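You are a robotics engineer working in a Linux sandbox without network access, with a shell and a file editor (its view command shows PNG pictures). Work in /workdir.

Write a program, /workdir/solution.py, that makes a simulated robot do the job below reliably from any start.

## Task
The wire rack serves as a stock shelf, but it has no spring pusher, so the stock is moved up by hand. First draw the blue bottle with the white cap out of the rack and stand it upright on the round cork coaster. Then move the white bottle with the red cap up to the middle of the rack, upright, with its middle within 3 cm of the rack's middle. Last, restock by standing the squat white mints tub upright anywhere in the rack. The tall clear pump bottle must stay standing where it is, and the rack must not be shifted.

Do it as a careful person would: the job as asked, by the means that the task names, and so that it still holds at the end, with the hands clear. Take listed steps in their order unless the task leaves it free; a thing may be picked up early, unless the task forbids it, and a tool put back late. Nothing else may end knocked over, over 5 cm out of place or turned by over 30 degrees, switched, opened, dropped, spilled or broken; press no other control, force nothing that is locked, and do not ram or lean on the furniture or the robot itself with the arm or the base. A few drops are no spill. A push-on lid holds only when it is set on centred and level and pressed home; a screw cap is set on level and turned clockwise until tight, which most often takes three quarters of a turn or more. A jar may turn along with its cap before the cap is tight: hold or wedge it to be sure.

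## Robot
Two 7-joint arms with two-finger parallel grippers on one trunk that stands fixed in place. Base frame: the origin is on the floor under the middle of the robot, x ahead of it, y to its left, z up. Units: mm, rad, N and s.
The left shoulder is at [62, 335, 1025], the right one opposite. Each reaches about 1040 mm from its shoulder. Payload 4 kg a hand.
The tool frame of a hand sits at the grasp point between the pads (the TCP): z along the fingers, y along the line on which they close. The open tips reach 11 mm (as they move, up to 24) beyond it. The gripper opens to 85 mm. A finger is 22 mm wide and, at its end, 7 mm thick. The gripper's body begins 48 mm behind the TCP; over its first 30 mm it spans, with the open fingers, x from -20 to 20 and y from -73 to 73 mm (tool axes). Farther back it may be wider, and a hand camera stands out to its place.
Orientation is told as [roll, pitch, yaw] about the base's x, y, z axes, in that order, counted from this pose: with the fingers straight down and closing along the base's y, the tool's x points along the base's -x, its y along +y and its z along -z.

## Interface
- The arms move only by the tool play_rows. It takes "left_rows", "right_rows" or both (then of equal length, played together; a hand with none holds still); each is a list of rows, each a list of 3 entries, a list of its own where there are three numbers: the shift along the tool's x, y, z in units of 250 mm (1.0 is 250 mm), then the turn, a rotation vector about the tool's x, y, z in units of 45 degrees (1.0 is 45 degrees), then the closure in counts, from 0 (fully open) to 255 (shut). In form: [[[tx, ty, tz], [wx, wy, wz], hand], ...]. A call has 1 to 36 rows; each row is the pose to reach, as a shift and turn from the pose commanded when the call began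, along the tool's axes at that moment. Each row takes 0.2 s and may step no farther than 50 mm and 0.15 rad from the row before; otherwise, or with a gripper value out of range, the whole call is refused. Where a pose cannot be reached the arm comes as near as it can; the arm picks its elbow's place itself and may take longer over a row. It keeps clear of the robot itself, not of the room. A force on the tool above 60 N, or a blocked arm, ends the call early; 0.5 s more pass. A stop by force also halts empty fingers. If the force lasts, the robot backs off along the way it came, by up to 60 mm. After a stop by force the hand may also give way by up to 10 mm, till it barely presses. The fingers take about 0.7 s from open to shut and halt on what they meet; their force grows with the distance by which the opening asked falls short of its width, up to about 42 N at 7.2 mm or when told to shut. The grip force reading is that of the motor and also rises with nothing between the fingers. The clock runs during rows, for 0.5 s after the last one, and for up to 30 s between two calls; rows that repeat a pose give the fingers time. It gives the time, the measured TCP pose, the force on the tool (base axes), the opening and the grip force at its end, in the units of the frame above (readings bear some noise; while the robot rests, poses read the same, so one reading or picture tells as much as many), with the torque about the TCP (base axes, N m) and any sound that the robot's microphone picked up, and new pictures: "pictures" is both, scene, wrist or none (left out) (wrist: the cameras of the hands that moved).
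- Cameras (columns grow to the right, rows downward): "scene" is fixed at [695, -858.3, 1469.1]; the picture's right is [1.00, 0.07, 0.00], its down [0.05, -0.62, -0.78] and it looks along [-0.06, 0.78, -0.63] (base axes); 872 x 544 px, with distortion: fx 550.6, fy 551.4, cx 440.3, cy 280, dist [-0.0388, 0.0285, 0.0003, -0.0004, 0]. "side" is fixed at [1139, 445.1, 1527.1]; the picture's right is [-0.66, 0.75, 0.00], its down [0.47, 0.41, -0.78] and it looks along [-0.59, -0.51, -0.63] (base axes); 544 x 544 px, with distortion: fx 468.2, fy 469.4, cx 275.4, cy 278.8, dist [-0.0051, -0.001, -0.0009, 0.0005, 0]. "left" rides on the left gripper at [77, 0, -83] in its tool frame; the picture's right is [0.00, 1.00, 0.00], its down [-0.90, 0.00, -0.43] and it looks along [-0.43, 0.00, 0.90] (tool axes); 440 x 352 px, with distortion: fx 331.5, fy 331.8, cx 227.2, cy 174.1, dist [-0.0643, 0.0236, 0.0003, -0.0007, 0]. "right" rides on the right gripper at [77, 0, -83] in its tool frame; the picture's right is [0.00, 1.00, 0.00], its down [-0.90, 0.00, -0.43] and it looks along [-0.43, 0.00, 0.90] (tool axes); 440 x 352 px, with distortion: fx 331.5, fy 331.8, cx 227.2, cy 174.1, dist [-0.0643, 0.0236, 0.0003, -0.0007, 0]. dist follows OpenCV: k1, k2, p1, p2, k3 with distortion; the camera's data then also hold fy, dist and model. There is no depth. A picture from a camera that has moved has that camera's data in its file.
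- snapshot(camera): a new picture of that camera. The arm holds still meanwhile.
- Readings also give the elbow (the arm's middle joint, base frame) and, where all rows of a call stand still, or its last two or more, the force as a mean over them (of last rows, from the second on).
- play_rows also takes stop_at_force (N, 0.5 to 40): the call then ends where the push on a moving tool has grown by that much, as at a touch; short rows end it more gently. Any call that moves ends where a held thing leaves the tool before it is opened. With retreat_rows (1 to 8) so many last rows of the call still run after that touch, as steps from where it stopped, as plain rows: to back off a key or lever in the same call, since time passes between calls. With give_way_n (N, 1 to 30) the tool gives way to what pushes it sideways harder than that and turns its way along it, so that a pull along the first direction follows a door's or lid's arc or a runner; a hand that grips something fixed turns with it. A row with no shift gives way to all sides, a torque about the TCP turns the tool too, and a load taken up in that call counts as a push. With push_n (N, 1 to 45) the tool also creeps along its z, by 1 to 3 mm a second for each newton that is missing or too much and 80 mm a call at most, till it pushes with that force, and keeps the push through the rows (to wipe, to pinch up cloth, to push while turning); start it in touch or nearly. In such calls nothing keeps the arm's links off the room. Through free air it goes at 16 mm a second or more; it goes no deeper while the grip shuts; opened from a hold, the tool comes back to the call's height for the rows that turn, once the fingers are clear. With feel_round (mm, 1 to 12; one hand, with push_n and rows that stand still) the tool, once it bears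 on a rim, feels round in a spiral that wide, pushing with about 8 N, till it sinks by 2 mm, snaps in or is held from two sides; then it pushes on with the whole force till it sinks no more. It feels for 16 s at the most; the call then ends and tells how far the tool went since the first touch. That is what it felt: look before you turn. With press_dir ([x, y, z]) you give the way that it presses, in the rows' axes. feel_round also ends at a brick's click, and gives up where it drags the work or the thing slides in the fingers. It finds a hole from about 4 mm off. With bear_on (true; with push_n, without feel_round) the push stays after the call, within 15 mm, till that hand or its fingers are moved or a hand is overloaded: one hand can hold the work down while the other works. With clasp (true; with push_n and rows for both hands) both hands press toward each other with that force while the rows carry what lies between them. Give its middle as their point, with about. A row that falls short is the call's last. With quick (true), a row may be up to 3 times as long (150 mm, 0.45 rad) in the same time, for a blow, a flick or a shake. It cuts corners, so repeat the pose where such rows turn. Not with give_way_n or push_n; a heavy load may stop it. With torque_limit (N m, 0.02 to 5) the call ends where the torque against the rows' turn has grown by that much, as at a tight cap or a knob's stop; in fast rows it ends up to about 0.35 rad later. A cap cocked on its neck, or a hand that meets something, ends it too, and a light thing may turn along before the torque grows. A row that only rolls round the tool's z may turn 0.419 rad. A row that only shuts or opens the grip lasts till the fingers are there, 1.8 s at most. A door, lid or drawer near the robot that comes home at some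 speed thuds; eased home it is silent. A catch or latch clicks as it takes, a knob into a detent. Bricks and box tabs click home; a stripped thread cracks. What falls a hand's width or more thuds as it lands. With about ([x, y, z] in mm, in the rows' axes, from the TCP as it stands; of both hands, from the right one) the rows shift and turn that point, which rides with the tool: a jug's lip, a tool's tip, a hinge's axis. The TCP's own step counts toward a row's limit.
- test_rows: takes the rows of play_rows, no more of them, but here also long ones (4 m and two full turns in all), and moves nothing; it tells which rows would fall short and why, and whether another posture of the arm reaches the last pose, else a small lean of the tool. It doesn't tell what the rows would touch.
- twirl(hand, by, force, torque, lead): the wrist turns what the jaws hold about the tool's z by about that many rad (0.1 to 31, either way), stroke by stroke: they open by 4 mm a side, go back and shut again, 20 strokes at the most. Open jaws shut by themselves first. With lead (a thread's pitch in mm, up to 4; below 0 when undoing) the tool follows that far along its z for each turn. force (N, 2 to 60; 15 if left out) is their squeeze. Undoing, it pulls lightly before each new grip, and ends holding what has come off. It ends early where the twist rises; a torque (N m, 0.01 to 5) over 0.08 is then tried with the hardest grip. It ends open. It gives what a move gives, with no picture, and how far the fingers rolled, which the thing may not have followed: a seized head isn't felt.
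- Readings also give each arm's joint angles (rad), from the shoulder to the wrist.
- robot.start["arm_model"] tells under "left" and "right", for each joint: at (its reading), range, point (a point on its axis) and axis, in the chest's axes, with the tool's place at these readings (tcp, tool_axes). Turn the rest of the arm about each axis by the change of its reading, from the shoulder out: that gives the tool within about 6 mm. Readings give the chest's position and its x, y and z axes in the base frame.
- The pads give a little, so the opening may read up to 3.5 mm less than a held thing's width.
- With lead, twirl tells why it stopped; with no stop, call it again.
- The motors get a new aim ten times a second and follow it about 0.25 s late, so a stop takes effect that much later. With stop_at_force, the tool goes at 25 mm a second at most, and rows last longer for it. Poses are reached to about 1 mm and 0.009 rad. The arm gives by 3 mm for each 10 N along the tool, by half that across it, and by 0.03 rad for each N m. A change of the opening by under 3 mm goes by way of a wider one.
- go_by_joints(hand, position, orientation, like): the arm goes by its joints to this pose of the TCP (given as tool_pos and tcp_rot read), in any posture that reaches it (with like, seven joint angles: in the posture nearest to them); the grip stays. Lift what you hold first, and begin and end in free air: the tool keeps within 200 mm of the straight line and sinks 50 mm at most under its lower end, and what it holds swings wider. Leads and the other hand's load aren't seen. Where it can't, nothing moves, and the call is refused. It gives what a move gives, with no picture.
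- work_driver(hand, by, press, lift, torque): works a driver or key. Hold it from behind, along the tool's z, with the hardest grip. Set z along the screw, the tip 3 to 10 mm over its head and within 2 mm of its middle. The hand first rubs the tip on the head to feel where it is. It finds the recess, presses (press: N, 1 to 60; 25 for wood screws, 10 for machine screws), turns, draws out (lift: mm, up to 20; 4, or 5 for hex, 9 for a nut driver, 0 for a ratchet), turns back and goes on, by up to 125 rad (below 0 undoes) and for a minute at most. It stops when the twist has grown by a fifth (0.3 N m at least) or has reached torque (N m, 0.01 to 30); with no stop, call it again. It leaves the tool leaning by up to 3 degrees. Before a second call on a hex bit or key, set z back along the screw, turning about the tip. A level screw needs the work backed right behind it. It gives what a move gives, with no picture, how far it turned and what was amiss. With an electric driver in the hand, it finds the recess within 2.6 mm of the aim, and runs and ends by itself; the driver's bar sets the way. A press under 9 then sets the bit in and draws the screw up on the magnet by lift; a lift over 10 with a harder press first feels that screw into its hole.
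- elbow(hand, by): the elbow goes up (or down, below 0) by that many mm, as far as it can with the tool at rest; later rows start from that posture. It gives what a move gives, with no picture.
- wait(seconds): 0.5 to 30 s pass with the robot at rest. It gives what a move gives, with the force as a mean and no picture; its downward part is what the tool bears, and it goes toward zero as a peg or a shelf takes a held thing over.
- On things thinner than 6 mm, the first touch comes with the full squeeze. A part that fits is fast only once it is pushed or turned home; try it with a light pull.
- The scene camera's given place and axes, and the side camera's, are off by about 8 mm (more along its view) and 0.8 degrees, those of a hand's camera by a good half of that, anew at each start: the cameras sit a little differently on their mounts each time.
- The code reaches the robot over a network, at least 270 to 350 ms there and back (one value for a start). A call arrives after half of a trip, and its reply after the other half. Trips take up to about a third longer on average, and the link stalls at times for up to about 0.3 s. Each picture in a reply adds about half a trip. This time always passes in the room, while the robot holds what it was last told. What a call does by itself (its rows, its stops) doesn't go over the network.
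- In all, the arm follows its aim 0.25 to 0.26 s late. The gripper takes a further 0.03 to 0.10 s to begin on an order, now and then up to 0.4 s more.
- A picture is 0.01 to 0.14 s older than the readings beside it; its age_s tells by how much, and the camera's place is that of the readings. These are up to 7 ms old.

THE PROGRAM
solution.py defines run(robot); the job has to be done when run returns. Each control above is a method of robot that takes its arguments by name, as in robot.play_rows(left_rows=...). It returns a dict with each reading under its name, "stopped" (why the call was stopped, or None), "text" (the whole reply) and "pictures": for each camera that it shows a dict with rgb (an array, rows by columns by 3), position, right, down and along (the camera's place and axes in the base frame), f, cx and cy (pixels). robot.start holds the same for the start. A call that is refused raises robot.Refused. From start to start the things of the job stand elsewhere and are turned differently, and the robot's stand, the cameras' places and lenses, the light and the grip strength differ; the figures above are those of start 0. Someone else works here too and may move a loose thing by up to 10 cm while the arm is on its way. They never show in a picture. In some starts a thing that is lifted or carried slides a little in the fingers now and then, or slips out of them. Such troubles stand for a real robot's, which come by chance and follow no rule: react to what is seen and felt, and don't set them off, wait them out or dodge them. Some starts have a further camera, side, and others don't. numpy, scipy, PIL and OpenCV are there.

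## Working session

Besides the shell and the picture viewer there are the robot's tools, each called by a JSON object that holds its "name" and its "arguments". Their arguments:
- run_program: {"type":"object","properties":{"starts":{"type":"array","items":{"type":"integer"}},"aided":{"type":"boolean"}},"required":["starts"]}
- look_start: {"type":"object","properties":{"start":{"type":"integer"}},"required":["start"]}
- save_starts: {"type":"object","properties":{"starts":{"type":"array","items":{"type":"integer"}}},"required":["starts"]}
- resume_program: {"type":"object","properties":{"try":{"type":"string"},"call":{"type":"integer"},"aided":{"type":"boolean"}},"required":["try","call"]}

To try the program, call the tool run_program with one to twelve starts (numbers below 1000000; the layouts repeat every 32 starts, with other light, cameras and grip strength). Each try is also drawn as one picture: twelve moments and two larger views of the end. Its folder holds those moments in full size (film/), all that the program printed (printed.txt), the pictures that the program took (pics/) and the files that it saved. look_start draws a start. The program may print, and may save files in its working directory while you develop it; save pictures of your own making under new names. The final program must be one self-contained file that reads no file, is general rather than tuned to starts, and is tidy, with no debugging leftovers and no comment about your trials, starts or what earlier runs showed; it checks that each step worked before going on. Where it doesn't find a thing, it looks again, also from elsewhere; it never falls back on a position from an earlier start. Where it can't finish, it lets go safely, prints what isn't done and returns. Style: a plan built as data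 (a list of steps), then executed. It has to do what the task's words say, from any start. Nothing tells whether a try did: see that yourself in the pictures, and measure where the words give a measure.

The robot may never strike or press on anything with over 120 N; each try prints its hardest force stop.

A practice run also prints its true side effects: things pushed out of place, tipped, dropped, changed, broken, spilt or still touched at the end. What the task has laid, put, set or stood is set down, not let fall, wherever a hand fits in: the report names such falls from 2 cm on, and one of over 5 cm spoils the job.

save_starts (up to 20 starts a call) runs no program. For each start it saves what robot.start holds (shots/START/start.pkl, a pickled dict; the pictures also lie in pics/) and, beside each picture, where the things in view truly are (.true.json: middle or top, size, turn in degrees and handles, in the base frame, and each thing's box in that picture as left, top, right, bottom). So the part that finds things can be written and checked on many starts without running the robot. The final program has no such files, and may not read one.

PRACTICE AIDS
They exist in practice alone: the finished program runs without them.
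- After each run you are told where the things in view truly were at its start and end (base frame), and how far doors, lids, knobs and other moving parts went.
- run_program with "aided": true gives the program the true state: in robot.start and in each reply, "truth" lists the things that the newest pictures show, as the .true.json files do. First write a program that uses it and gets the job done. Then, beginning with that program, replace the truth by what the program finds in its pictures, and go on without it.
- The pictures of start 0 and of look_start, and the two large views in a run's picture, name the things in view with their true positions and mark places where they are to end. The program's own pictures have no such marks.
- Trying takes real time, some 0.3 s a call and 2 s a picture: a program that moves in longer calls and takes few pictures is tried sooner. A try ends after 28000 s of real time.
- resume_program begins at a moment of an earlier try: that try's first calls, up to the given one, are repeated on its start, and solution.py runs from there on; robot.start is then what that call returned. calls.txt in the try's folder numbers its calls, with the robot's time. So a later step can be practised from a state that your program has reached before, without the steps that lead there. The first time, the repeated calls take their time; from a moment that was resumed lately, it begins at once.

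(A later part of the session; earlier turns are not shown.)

```bash
cd /workdir && wc -l dev/*.py && cat build.sh && cat dev/p1_geometry.py
```

```text
   51 dev/base0.py
   61 dev/dbg.py
   26 dev/e1.py
   17 dev/e2.py
   28 dev/e3.py
   18 dev/e4.py
  279 dev/p1_geometry.py
  404 dev/p2_vision.py
  375 dev/p3_planning.py
  109 dev/p4_robot.py
  302 dev/p5_job.py
 1670 total
#!/bin/sh
cd /workdir && cat dev/p1_geometry.py dev/p2_vision.py dev/p3_planning.py dev/p4_robot.py dev/p5_job.py > solution.py
[ "$1" = final ] || cat dev/dbg.py >> solution.py
python -c "import ast;ast.parse(open('/workdir/solution.py').read())"
"""Moves up the stock in a wire rack: bottle out, bottle up to the middle, tub in.

The rack and the things are found by fitting their shapes to pictures from several
sides; the rack's wires also serve to calibrate the cameras. Grasps and paths are
searched against these shapes. Units: mm, rad, N; base frame unless said otherwise.
"""
import itertools
from dataclasses import dataclass, replace
from functools import cached_property, lru_cache
from typing import Callable, NamedTuple

import cv2
import numpy as np
from scipy import ndimage
from scipy.optimize import least_squares
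from scipy.sparse.csgraph import dijkstra
from scipy.spatial.transform import Rotation

# ---------------------------------------------------------------- the workplace

TABLE = 768.0                                   # height of the table top
AREA = ((480, 1200), (-760, 920))               # the part of it that is searched
UP = np.array([0.0, 0.0, 1.0])

BLUE, WHITE, TUB, PUMP, COASTER = "blue bottle", "white bottle", "mints tub", "pump bottle", "coaster"

# Each thing is a stack of convex, round parts: (colour, outline as (height, radius) pairs).
# It is searched for by its first part.
SHAPES = {
    BLUE: (("blue", ((0, 24), (93, 24), (106, 13))), ("white", ((106, 17), (142, 17)))),
    WHITE: (("red", ((106, 18.5), (142, 18.5))), ("white", ((0, 26), (93, 26), (106, 14)))),
    PUMP: (("white", ((0, 34), (124, 34), (152, 14))), ("white", ((152, 17), (174, 17))),
           ("white", ((192, 12), (200, 12)))),
    TUB: (("white", ((0, 24), (43, 25.5), (61, 25.5))),),
    COASTER: (("cork", ((0, 50), (6, 50))),),
}

# The rack in its own frame: rails along y lie on cross wires along x, and each pair of
# wires is bent up into a loop at both ends. Things stand on the two middle rails, or on
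# the table in the gaps.
RAILS, CROSS_WIRES = (12, 98.5), (32, 118)
RACK_HALF = (143, 160)
RAIL_TOP, LOOP_TOP, WIRE = 10, 108, 2.5

# ---------------------------------------------------------------- the robot

SIDES = {"left": 1, "right": -1}
UPPER_ARM, FOREARM, WRIST_TO_TCP = 421, 314, 310
HAND_CAMERA = np.array([77.0, 0.0, -83.0])
CAMERA_PITCH = 0.445                            # between the tool's z and its camera's view
FULL_OPENING, SHUT = 85.0, 255


# ---------------------------------------------------------------- geometry

class Pose(NamedTuple):
    """A position and a rotation matrix, or a stack of each."""
    p: np.ndarray
    R: np.ndarray

    def to_base(self, points):
        return points @ np.swapaxes(self.R, -1, -2) + self.p[..., None, :]

    def shifted(self, by):
        return Pose(self.p + by, self.R)

    def at(self, index):
        return Pose(self.p[index], self.R[index])


def stack(poses):
    return Pose(np.array([pose.p for pose in poses]), np.array([pose.R for pose in poses]))


def length(v):
    return np.sqrt((np.asarray(v) ** 2).sum(-1))


def unit(v):
    return v / np.maximum(length(v), 1e-9)[..., None]


def turn(vector):
    return Rotation.from_rotvec(vector).as_matrix()


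def about(axis, angle):
    """Rotation about x, y or z (0, 1, 2) by an angle or an array of them."""
    return turn(np.multiply.outer(angle, np.eye(3)[axis]))


def angle_between(a, b):
    return np.arccos(np.clip((unit(a) * unit(b)).sum(-1), -1, 1))


def swing(a, b):
    """Rotation vector of the shortest turn from direction a to direction b."""
    return unit(np.cross(a, b)) * angle_between(a, b)[..., None]


def heading(v):
    return np.arctan2(v[..., 1], v[..., 0])


def wrap(angle):
    return (angle + np.pi) % (2 * np.pi) - np.pi


def line(a, b, spacing):
    return np.linspace(a, b, int(np.ceil(length(np.subtract(b, a)) / spacing)) + 1)


def ring(radius, height, count):
    angles = np.arange(count) * 2 * np.pi / count
    return np.c_[radius * np.cos(angles), radius * np.sin(angles), np.full(count, height)]


def grid(*axes):
    return np.stack(np.meshgrid(*axes, indexing="ij"), -1)


def segment_distance(points, a, b):
    a, ab = np.asarray(a), np.subtract(b, a)
    along = np.clip((points - a) @ ab / (ab @ ab), 0, 1)
    return length(points - a - along[..., None] * ab)


def lookup(table, indices):
    """Interpolated values of an array at fractional indices (last axis)."""
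    return ndimage.map_coordinates(table, np.moveaxis(indices, -1, 0), order=1, mode="nearest")


@lru_cache
def outline_field(name):
    """Signed distance to a thing's outline, by (height + 80, radius) in half millimetres."""
    heights, radii = grid(np.arange(-80, 280, 0.5), np.arange(0, 130, 0.5)).transpose(2, 0, 1)
    inside = np.zeros(heights.shape, bool)
    for _, outline in SHAPES[name]:
        inside |= radii <= np.interp(heights, *zip(*outline), left=-1, right=-1)
    return (ndimage.distance_transform_edt(~inside) - ndimage.distance_transform_edt(inside)) / 2


@dataclass
class Thing:
    """A round thing: the middle of its base, and its axis from there to the top."""
    name: str
    foot: np.ndarray
    axis: np.ndarray
    spout: np.ndarray = None                    # the tip of the pump's spout

    @cached_property
    def height(self):
        return max(outline[-1][0] for _, outline in SHAPES[self.name])

    @property
    def radius(self):
        return max(radius for _, outline in SHAPES[self.name] for _, radius in outline)

    @property
    def middle(self):
        return self.point(self.height / 2)

    @property
    def tilt(self):
        return angle_between(self.axis, UP)

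    @cached_property
    def pose(self):
        return Pose(self.foot, turn(swing(UP, self.axis)))

    def point(self, height):
        return self.foot + height * self.axis

    def carried(self, source, target):
        """The thing as it is once a hand that holds it has gone from one pose to another."""
        R = target.R @ source.R.T
        return Thing(self.name, target.p + R @ (self.foot - source.p), R @ self.axis)

    def gap_to(self, other):
        return max(length(self.point(h) - other.point(h)) for h in (0, self.height))

    def distance(self, points):
        offset = points - self.foot
        height = offset @ self.axis
        radius = np.sqrt(np.maximum((offset ** 2).sum(-1) - height ** 2, 0))
        field = outline_field(self.name)
        distance = field[np.clip(2 * height + 160.5, 0, len(field) - 1).astype(int),
                         np.minimum(2 * radius + 0.5, field.shape[1] - 1).astype(int)]
        if self.spout is not None:
            distance = np.minimum(distance, segment_distance(points, self.point(self.height - 5), self.spout) - 6)
        return distance


@lru_cache
def thing_spheres(name):
    """Spheres (x, y, z, radius) that fill a thing, in its own frame."""
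    centres = []
    for _, outline in SHAPES[name]:
        (low, _), (high, _) = outline[0], outline[-1]
        centres.append(line((0, 0, low + 5), (0, 0, high - 5), 7))
        centres += [ring(radius - 4, np.clip(height, low + 4, high - 4), 14) for height, radius in outline]
        centres.append(ring(outline[0][1] / 2, low + 6, 7))
    centres = np.vstack(centres)
    return np.c_[centres, -Thing(name, np.zeros(3), UP).distance(centres)]


def rack_wires():
    """The straight pieces of wire in one quarter of the rack."""
    (x, y), top, bend = RACK_HALF, LOOP_TOP, 13
    (x1, x2), (y1, y2), rail = RAILS, CROSS_WIRES, RAIL_TOP - WIRE
    lengthwise = [(x1, 0, rail), (x1, y, rail), (x1, y, top - bend), (x1 + bend, y, top),
                  (x2 - bend, y, top), (x2, y, top - bend), (x2, y, rail), (x2, 0, rail)]
    crosswise = [(0, y1, 3.5), (x, y1, 3.5), (x, y1, top - bend), (x, y1 + bend, top),
                 (x, y2 - bend, top), (x, y2, top - bend), (x, y2, 3.5), (0, y2, 3.5)]
    return [piece for path in (lengthwise, crosswise) for piece in zip(path, path[1:])]


@lru_cache
def rack_field():
    """Distance to the wires in one quarter of the rack, every 2.5 mm."""
    points = grid(np.arange(0, 225, 2.5), np.arange(0, 240, 2.5), np.arange(0, 190, 2.5))
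    return np.min([segment_distance(points, a, b) for a, b in rack_wires()], axis=0) - WIRE


@lru_cache
def rack_marks():
    """Points on the level wires, which show clearly in pictures, and the wires' directions."""
    points, directions = [], []
    for (a, b), mirror in itertools.product(rack_wires(), itertools.product((1, -1), (1, -1), (1,))):
        if a[2] == b[2]:
            points.append(line(a, b, 9)[1:-1] * mirror)
            directions.append(np.tile(unit(np.subtract(b, a) * mirror), (len(points[-1]), 1)))
    return np.vstack(points), np.vstack(directions)


def rack_pose(x, y, yaw):
    return Pose(np.array([x, y, TABLE]), about(2, yaw))


def rack_distance(rack, points):
    return lookup(rack_field(), np.abs((points - rack.p) @ rack.R) / 2.5)


@lru_cache
def finger_spheres(opening):
    """Spheres (x, y, z, radius) that fill both fingers and their links, in the tool frame."""
    y = opening / 2 + 7.8
    z = -74 + np.sqrt(57.2 ** 2 - (y - 12.7) ** 2)
    knuckle, crank = (y + 17.3, z - 6.5), (59, z - 56)
    bars = (((y - 4.1, z + 27), (y - 4.1, z + 38), 11, 3.7),    # from, to, half width, radius
            ((y - 2.3, z + 5), (y - 2.3, z + 24), 11, 5.5),
            ((y + 1, z), knuckle, 14, 6.5), (knuckle, crank, 14, 7),
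            (crank, (32, -81), 7, 7), ((y, z - 2), (14, -72), 19.5, 6))
    return np.array([(x, side * y, z, radius)
                     for a, b, half, radius in bars for y, z in line(a, b, 1.6 * radius) for side in (1, -1)
                     for x in line(radius - half, half - radius, 2.3 * radius)])


@lru_cache
def hand_spheres(opening):
    """The same for the whole hand, with its camera and the wrist."""
    blocks = (((-20, -26, -90), (20, 26, -48), 11),             # low corner, high corner, radius
              ((-55, -16, -122), (-30, 16, -79), 9),
              ((60, -15, -116), (98, 15, -79), 11),
              ((30, -47, -160), (80, 47, -127), 15))
    spheres = [finger_spheres(opening), np.c_[ring(26, -101, 12), np.full(12, 12)]]
    for low, high, radius in blocks:
        centres = grid(*(line(a + radius, b - radius, 1.6 * radius) for a, b in zip(low, high))).reshape(-1, 3)
        spheres.append(np.c_[centres, np.full(len(centres), radius)])
    spheres.append([(0, 0, z, np.interp(z, (-310, -230), (54, 39))) for z in line(-125, -WRIST_TO_TCP, 20)])
    return np.vstack(spheres)


def shoulder(hand):
    return np.array([62.0, 335.0 * SIDES[hand], 1025.0])


def wrist(pose):
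    return pose.p - WRIST_TO_TCP * pose.R[..., 2]
```

```bash
cd /workdir && cat dev/p2_vision.py
```

```text
# ---------------------------------------------------------------- pictures

def ramp(values, zero, one):
    return np.clip((values - zero) / (one - zero), 0, 1)


class View:
    """One picture: its camera, its colour classes, and what the robot hides in it."""

    def __init__(self, camera, picture, errors, robot_spheres):
        self.camera, self.picture, self.errors = camera, picture, errors
        self.axes = np.column_stack([picture[key] for key in ("right", "down", "along")])
        self.rgb = cv2.GaussianBlur(picture["rgb"].astype(np.float32), (0, 0), 0.7)
        self.classify()
        self.robot_depth = np.full(self.rgb.shape[:2], np.inf, np.float32)
        pixels, depths = self.project(robot_spheres[:, :3])
        for i in np.argsort(-depths):
            if depths[i] > robot_spheres[i, 3] + 10 and np.abs(pixels[i]).max() < 2000:
                size = (1.15 * robot_spheres[i, 3] + 2) * picture["f"] / depths[i]
                cv2.circle(self.robot_depth, np.round(pixels[i]).astype(int), int(size), float(depths[i]), -1)

    def classify(self):
        """Colours are judged against the wood of the table, which takes out the light's cast."""
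        red, green, blue = np.log(self.rgb + 12).transpose(2, 0, 1)
        cool, yellow = blue - red, green - red
        wood = (cool < -0.6) & (yellow > -0.65) & (green > 4.1)
        if wood.sum() > 500:
            cool, yellow, light = (c - np.median(c[wood]) for c in (cool, yellow, green))
        else:
            cool, yellow, light = cool + 1.1, yellow + 0.35, green - 4.9
        not_red = ramp(yellow, -0.45, -0.25)
        self.colours = {
            "blue": ramp(cool - yellow, 0.6, 0.78) * ramp(light, -0.15, -0.4) * ramp(yellow, 0.75, 0.55),
            "red": ramp(yellow, -0.3, -0.55),
            "white": ramp(cool, 0.3, 0.55) * ramp(cool - yellow, 0.95, 0.75) * ramp(light, -0.65, -0.35) * not_red,
            "cork": ramp(cv2.medianBlur(cool, 5), 0.08, 0.2) * ramp(cv2.medianBlur(cool, 5), 0.6, 0.45),
            "wood": ramp(cool, 0.55, 0.4) * not_red,
        }
        brush = cv2.getStructuringElement(cv2.MORPH_ELLIPSE, (11, 11))
        thin = cv2.morphologyEx(np.minimum(cool, 1.2), cv2.MORPH_TOPHAT, brush)
        self.wires = cv2.GaussianBlur(np.minimum(thin, 0.9), (0, 0), 0.8)

    def pose(self, error=None):
        """The camera's place and axes, corrected by its mounting error (mm, mrad)."""
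        error = self.errors[self.camera] if error is None else error
        return Pose(self.picture["position"] + self.axes @ error[:3], self.axes @ cv2.Rodrigues(error[3:] / 1000)[0])

    def project(self, points, error=None):
        """Pixels (column, row) and depths of points."""
        camera, picture = self.pose(error), self.picture
        local = (points - camera.p) @ camera.R
        depth = np.maximum(local[..., 2], 1)
        x, y = local[..., 0] / depth, local[..., 1] / depth
        k1, k2, p1, p2, k3 = picture.get("dist", np.zeros(5))
        r2 = np.minimum(x * x + y * y, 1.5)
        radial = 1 + r2 * (k1 + r2 * (k2 + r2 * k3))
        x, y = (x * radial + 2 * p1 * x * y + p2 * (r2 + 2 * x * x),
                y * radial + 2 * p2 * x * y + p1 * (r2 + 2 * y * y))
        return np.stack([picture["f"] * x + picture["cx"],
                         picture.get("fy", picture["f"]) * y + picture["cy"]], -1), depth

    def sees(self, points, things=()):
        """Pixels of points, and which of them are in the picture and not hidden."""
        pixels, depths = self.project(points)
        seen = (depths > 20) & (pixels > 2).all(-1) & (pixels < np.array(self.rgb.shape[1::-1]) - 3).all(-1)
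        seen[seen] = self.robot_depth[tuple(pixels[seen].astype(int).T[::-1])] > depths[seen]
        if things and seen.any():
            rays = points[seen, None] + np.arange(6, 260, 11)[:, None] * unit(self.pose().p - points[seen])[:, None]
            seen[seen] = np.min([thing.distance(rays).min(-1) for thing in things], axis=0) > -2.5
        return pixels, seen


def sample(image, pixels):
    """An image's values at fractional pixels."""
    flat = pixels.reshape(-1, 2).astype(np.float32)
    padded = np.resize(flat, (len(flat) // 1024 + 1, 1024, 2))
    values = cv2.remap(image, padded, None, cv2.INTER_LINEAR)
    return values.reshape(-1, *image.shape[2:])[:len(flat)].reshape(pixels.shape[:-1] + image.shape[2:])


def mean_over_views(views, points, images, things=()):
    """For each image of a view, its mean at the points over the views that see them.

    Points that few views see are marked down."""
    total, count = 0, 0
    for view in views:
        pixels, seen = view.sees(points, things)
        total = total + np.array([sample(image, pixels) * seen for image in images(view)])
        count = count + seen
    return total / np.maximum(count + 0.3, 2.3)


def peaks(score, count, spacing):
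    """Indices of the highest local maxima."""
    found = np.argwhere((score == ndimage.maximum_filter(score, spacing)) & (score > 0.4 * score.max()))
    return found[np.argsort(-score[tuple(found.T)])[:count]]


# ---------------------------------------------------------------- finding the rack

def search_rack(views):
    """Rough (x, y, yaw) of the rack: where its floor best matches the thin lines on the table."""
    cell, half = 4, 56
    points = grid(np.arange(*AREA[0], cell), np.arange(*AREA[1], cell), [TABLE + 5])[:, :, 0]
    lines = mean_over_views(views, points, lambda view: [view.wires])[0]
    lines = cv2.GaussianBlur(ndimage.maximum_filter(lines, 2), (0, 0), 1.2).astype(np.float32)
    floor = rack_marks()[0][rack_marks()[0][:, 2] < RAIL_TOP]
    matches = []
    for yaw in np.radians(np.arange(-90, 90, 3)):
        pattern = np.zeros((2 * half + 1, 2 * half + 1), np.float32)
        np.add.at(pattern, tuple(np.round((floor @ about(2, yaw).T)[:, :2] / cell + half).astype(int).T), 1)
        match = cv2.filter2D(lines, -1, pattern - cv2.GaussianBlur(pattern, (0, 0), 6), borderType=cv2.BORDER_CONSTANT)
        matches.append((match.max(), *points.reshape(-1, 3)[match.argmax(), :2], yaw))
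    return np.array(max(matches)[1:])


def match_wires(view, rack, roughly):
    """The rack's marks that show in a view, with the pixels and normals of the wires found there."""
    marks, directions = rack_marks()
    pixels, seen = view.sees(rack.to_base(marks))
    marks, directions, pixels = marks[seen], directions[seen], pixels[seen]
    normals = unit(view.project(rack.to_base(marks + directions))[0] - pixels)[:, ::-1] * (1, -1)
    if roughly and len(marks):
        reach = 32 * view.picture["f"] / length(rack.p - view.pose().p)
        shifts = grid(*[np.arange(-reach, reach)] * 2).reshape(-1, 2)
        pixels = pixels + shifts[sample(view.wires, pixels + shifts[:, None]).sum(-1).argmax()]
    steps = np.arange(-3.5, 3.6, 0.25)
    profiles = sample(view.wires, pixels[:, None] + steps[:, None] * normals[:, None])
    best = steps[profiles.argmax(1)]
    good = (profiles.max(1) > 0.15) & (np.abs(best) < steps[-1])
    return marks[good], (pixels + best[:, None] * normals)[good], normals[good], len(marks)


def fit_rack(views, start, calibrate=False):
    """Fits the rack's (x, y, yaw), and on request the cameras' errors. Also gives the share of wire found."""
    errors = views[0].errors
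    cameras = sorted({view.camera for view in views}) if calibrate else []
    spread = np.ravel([(3, 3, 4, 5, 5, 5) if camera in SIDES else (5, 5, 8, 9, 9, 9) for camera in cameras])
    x = np.r_[start[:2], 100 * start[2], np.ravel([errors[camera] for camera in cameras])]

    def unpack(x):
        return rack_pose(x[0], x[1], x[2] / 100), dict(zip(cameras, x[3:].reshape(-1, 6)))

    def misfit(x):
        rack, trial = unpack(x)
        offsets = [((view.project(rack.to_base(marks), trial.get(view.camera))[0] - pixels) * normals).sum(-1)
                   for view, (marks, pixels, normals, _) in zip(views, matches)]
        return np.concatenate(offsets + [x[3:] / spread, (x[:2] - start[:2]) / 100])

    for scale in (4, 1.5, 0.8, 0.6):
        matches = [match_wires(view, unpack(x)[0], roughly=scale == 4) for view in views]
        fit = least_squares(misfit, x, loss="soft_l1" if scale > 1 else "cauchy", f_scale=scale, max_nfev=12)
        x = fit.x
        errors.update(unpack(x)[1])
    found = (np.abs(fit.fun[:-len(x) + 1]) < 1).sum() / max(sum(match[3] for match in matches), 100)
    return x[:3] / (1, 1, 100), found


# ---------------------------------------------------------------- finding the things

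# The share of its outline that must agree for a thing to count as seen.
RACK_SHARE = 0.35
LEAST_SHARE = {BLUE: 0.35, WHITE: 0.35, PUMP: 0.33, TUB: 0.4, COASTER: 0.18}


class Edges(NamedTuple):
    """Points of a thing's silhouette (in its frame) and what a view shows there."""
    points: np.ndarray
    pixels: np.ndarray                          # the nearest edge of the right colour
    normals: np.ndarray                         # outward, in mm for each pixel
    strength: np.ndarray
    filled: np.ndarray                          # how well the colour just inside agrees


@lru_cache
def rim_points(outline):
    return np.vstack([ring(radius, height, 32) for height, radius in outline])


def silhouette(view, pose, outline):
    """Evenly spread points round a part as a view sees it, and their outward normals."""
    rims = rim_points(outline)
    pixels, depths = view.project(pose.to_base(rims))
    if depths.min() < 20:
        return np.zeros((0, 3)), np.zeros((0, 2))
    corners = cv2.convexHull(pixels.astype(np.float32), returnPoints=False)[:, 0]
    corners = np.r_[corners, corners[0]]
    sides = np.diff(pixels[corners], axis=0)
    ends = np.r_[0, np.cumsum(length(sides))]
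    spots = np.arange(0, ends[-1], max(6 * view.picture["f"] / depths.mean(), 3))
    points = np.column_stack([np.interp(spots, ends, values) for values in rims[corners].T])
    return points, unit(sides[np.searchsorted(ends, spots, "right") - 1])[:, ::-1] * (1, -1)


def match_edges(view, thing, others, reach):
    """Looks for the edges of a thing within reach (mm) of where they should be."""
    pose, parts = thing.pose, []
    mm = max(length(thing.middle - view.pose().p), 60) / view.picture["f"]
    steps = np.arange(-reach / mm - 3.5, reach / mm + 3.6, 0.5)
    for colour, outline in SHAPES[thing.name]:
        points, normals = silhouette(view, pose, outline)
        pixels, seen = view.sees(pose.to_base(points), [thing, *others])
        points, normals, pixels = points[seen], normals[seen], pixels[seen]
        across = pixels[:, None] + steps[:, None] * normals[:, None]
        rgb, belongs = sample(view.rgb, across), sample(view.colours[colour], across)
        change = length(rgb[:, 5:-3] - rgb[:, 3:-5]) / 170
        score = change * belongs[:, :-8] * (1 - 0.7 * belongs[:, 8:])
        best = (score * np.exp(-0.5 * (steps[4:-4] / steps[-1]) ** 2)).argmax(1)
        near = np.clip(best[:, None] + np.arange(-3, 4), 0, score.shape[1] - 1)
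        weights = np.take_along_axis(change, near, 1) ** 2 + 1e-9
        offsets = (steps[4:-4][near] * weights).sum(1) / weights.sum(1)
        filled = np.mean([sample(view.colours[colour], pixels - (1.5 + depth / mm) * normals) for depth in (1, 7)], 0)
        parts.append((points, pixels + offsets[:, None] * normals, normals * mm,
                      ramp(score.max(1), 0.015, 0.08), filled))
    return Edges(*map(np.concatenate, zip(*parts)))


def fit_thing(views, start, others, reaches=(14, 9, 6, 4, 3), upright=False):
    """Moves a thing onto its edges in the views. Gives it, and the share of its outline that agrees.

    The share is None where too little of it is in sight. An upright thing keeps its height and axis."""
    across = start.pose.R[:, :2]
    views = [view for view in views if view.sees(start.pose.to_base(thing_spheres(start.name)[::6, :3]))[1].any()]
    if not views:
        return start, None

    def place(x):
        if upright:
            return Thing(start.name, start.foot + (x[0], x[1], 0), UP)
        axis = unit(start.axis + across @ x[3:] / 50)
        return Thing(start.name, start.middle + x[:3] - axis * start.height / 2, axis)

    def offsets(x):
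        pose = place(x).pose
        return np.concatenate([((view.project(pose.to_base(edges.points))[0] - edges.pixels) * edges.normals).sum(-1)
                               for view, edges in zip(views, matches)])

    x = np.zeros(2 if upright else 5)
    for reach in reaches:
        matches = [match_edges(view, place(x), others, reach) for view in views]
        strength = np.concatenate([edges.strength for edges in matches])
        if len(strength) < 25:
            return start, None
        fineness = np.concatenate([1 / np.maximum(length(edges.normals), 1) for edges in matches])
        now = offsets(x)
        slopes = np.column_stack([offsets(x + step) - now for step in np.eye(len(x))])
        step = np.zeros(len(x))
        for _ in range(6):
            weights = strength * fineness / (1 + ((now + slopes @ step) / (reach / 3)) ** 2)
            normal = slopes.T @ (weights[:, None] * slopes) + 0.3 * np.eye(len(x))
            step = np.linalg.solve(normal, -slopes.T @ (weights * now))
        x = x + step
    on_edge = strength * ramp(np.abs(offsets(x) * fineness), 2, 1)
    return place(x), on_edge.mean() * np.concatenate([edges.filled for edges in matches]).mean()


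def locate(views, guess, others):
    """Fits a thing at rest. If it is seen about as well standing plumb, it is taken to stand so."""
    thing, share = fit_thing(views, guess, others, upright=guess.name == COASTER)
    if share and thing.tilt < 0.3:
        raised = thing.foot[2] > TABLE + 4.5 or any(other.distance(thing.foot) < 3 for other in others)
        level = thing.foot[2] if raised else TABLE
        plumb, plumb_share = fit_thing(views, Thing(thing.name, np.r_[thing.middle[:2], level], UP), others, upright=True)
        if (plumb_share or 0) > 0.88 * share:
            thing = plumb
    if thing.name == PUMP:
        thing = replace(thing, spout=find_spout(views, thing))
    return thing, share


def directions(count):
    """Axes spread evenly from straight up to a little below level."""
    z = np.linspace(1, -0.3, count)
    angles = 2.39996 * np.arange(count)
    return np.c_[np.sqrt(1 - z * z) * np.cos(angles), np.sqrt(1 - z * z) * np.sin(angles), z]


class Volume:
    """For each small cube over the table, how much of each colour the views see there."""
    CELL = 8

    def __init__(self, views):
        self.points = grid(*(np.arange(*span, self.CELL) for span in (*AREA, (TABLE + 4, TABLE + 205))))
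        names = ("blue", "red", "white")
        self.colours = dict(zip(names, mean_over_views(views, self.points, lambda v: [v.colours[n] for n in names])))

    def guesses(self, name, others):
        """Poses in which a thing would cover its colours well, apart from those of other things."""
        for other, values in itertools.product(others, self.colours.values()):
            values[other.distance(self.points) < 6] = 0
        colour, outline = SHAPES[name][0]
        (low, radius), (high, _) = outline[0], outline[-1]
        blobs = ndimage.gaussian_filter(self.colours[colour] ** 2, 0.6 * radius / self.CELL, mode="constant")
        axes = directions(300)
        frames, guesses = turn(swing(UP, axes)), []
        for centre in self.points[tuple(peaks(blobs, 7 if colour == "white" else 3, 7).T)]:
            slides = np.linspace(-0.3, 0.3, 5) * (high - low) + (low + high) / 2
            poses = Pose(centre - slides[:, None, None] * axes, frames)
            score = 0
            for part_colour, part in SHAPES[name]:
                heights = np.linspace(part[0][0] + 4, part[-1][0] - 4, 7)
                points = poses.to_base(np.vstack([ring(0.6 * np.interp(h, *zip(*part)), h, 5) for h in heights]))
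                values = lookup(self.colours[part_colour], (points - self.points[0, 0, 0]) / self.CELL)
                score = score + (values * (points[..., 2] > TABLE)).mean(-1) * np.sqrt(part[-1][0] - part[0][0])
            for _ in range(3):
                slide, best = np.unravel_index(score.argmax(), score.shape)
                guesses.append((score.max(), Thing(name, poses.p[slide, best], axes[best])))
                score[:, axes @ axes[best] > 0.85] = 0
            guesses.append((guesses[-3][0], Thing(name, np.r_[centre[:2], TABLE], UP)))
        return [thing for score, thing in guesses if score > 0.6 * max(score for score, _ in guesses)]


def coaster_guesses(views, things):
    """Places where a disc of cork stands out from the wood round it."""
    cell = 5
    points = grid(np.arange(*AREA[0], cell), np.arange(*AREA[1], cell), [TABLE + 5])[:, :, 0]
    cork = mean_over_views(views, points, lambda view: [view.colours["cork"]], things)[0].astype(np.float32)
    radii = length(grid(*[np.arange(-15, 16) * cell] * 2))
    disc, round_it = radii < 46, (radii > 56) & (radii < 75)
    match = cv2.filter2D(cork, -1, disc / disc.sum() - 0.7 * round_it / round_it.sum(), borderType=cv2.BORDER_CONSTANT)
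    return [Thing(COASTER, np.r_[spot[:2], TABLE], UP) for spot in points[tuple(peaks(match, 4, 11).T)]]


def best_fit(views, guesses, others):
    """The guess that fits the views best and lies on the table without running into other things."""
    def rate(guess, reaches):
        thing, share = fit_thing(views, guess, others, reaches, upright=guess.name == COASTER)
        spheres = thing_spheres(thing.name)
        centres = thing.pose.to_base(spheres[:, :3])
        gaps = np.min([centres[:, 2] - TABLE] + [other.distance(centres) for other in others], axis=0) - spheres[:, 3]
        afloat = (centres[:, 2] - spheres[:, 3]).min() - TABLE
        return thing, (share or 0) * ramp(gaps.min(), -16, -6) * ramp(afloat, 70, 25)

    def ranked(guesses, reaches):
        return sorted((rate(guess, reaches) for guess in guesses), key=lambda fit: -fit[1])

    rough = [thing for thing, _ in ranked(guesses, (16, 8))[:4]]
    if not rough:
        return None, 0
    thing, share = ranked(rough, (12, 8, 5, 3))[0]
    if thing.name != COASTER and share < 0.55:
        slid = [replace(guess, foot=guess.point(by)) for guess in [thing] + rough[:2] for by in (-30, -15, 15, 30)]
        thing, share = ranked([thing] + slid, (14, 12, 8, 5, 3))[0]
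    return thing, share


def find_spout(views, pump):
    """The tip of the pump's spout: the way in which something white stands out from its head."""
    head = pump.point(pump.height - 5)
    ways = ring(1, 0, 36) @ pump.pose.R.T
    points = head + np.arange(16, 37, 4)[:, None] * ways[:, None]
    white = mean_over_views(views, points, lambda view: [view.colours["white"]])[0]
    return head + 35 * ways[white.mean(-1).argmax()]


def search_things(views, known):
    """The known things, and those of the others that the views show."""
    things, volume = dict(known), None
    for name in (name for name in SHAPES if name not in known):
        others = list(things.values())
        if name == COASTER:
            guesses = coaster_guesses(views, others)
        else:
            volume = volume or Volume(views)
            guesses = volume.guesses(name, others)
        thing, share = best_fit(views, guesses, others)
        if share > LEAST_SHARE[name]:
            things[name] = thing
    for name in things.keys() - known.keys():
        others = [other for other in things.values() if other.name != name]
        things[name] = locate(views, things[name], others)[0]
    return things


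class Clutter:
    """The table's extent, and whatever else is on it: columns behind which no view shows bare wood."""
    CELL = 10

    def __init__(self, views, rack, things):
        points = grid(*(np.arange(*span, self.CELL) for span in (*AREA, (TABLE + 2, TABLE + 260))))
        self.corner, floor = points[0, 0, 0], points[:, :, 0]
        bare, in_sight = np.zeros(points.shape[:3], bool), np.zeros(floor.shape[:2], bool)
        for view in views:
            pixels, seen = view.sees(points)
            bare |= seen & (sample(view.colours["wood"], pixels) > 0.6)
            in_sight |= view.sees(floor, things)[1]
        patches = ndimage.label(ndimage.binary_opening(bare[:, :, 0], iterations=2))[0]
        cells = np.argwhere(patches == np.bincount(patches[patches > 0], minlength=1).argmax())
        top = cv2.fillConvexPoly(np.zeros(patches.shape, np.uint8), cv2.convexHull(cells[:, ::-1].astype(np.int32)), 1)
        self.from_edge = ndimage.distance_transform_edt(top) * self.CELL
        covered = in_sight & ~bare[:, :, 0] & (self.from_edge > 25)
        covered &= (np.abs((floor - rack.p) @ rack.R)[..., :2] > np.add(RACK_HALF, 20)).any(-1)
        for thing in things:
            covered &= thing.distance(floor + 20 * UP) > 25
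        columns = np.logical_and.accumulate(~bare, axis=2) & ndimage.binary_opening(covered, np.ones((2, 2)))[..., None]
        self.field = ndimage.distance_transform_edt(~columns) * self.CELL - 8 if columns.any() else 999.0 + columns

    def distance(self, points):
        return lookup(self.field, (points - self.corner) / self.CELL)

    def inside_edge(self, point):
        return lookup(self.from_edge, (point[None, :2] - self.corner[:2]) / self.CELL)[0]
```

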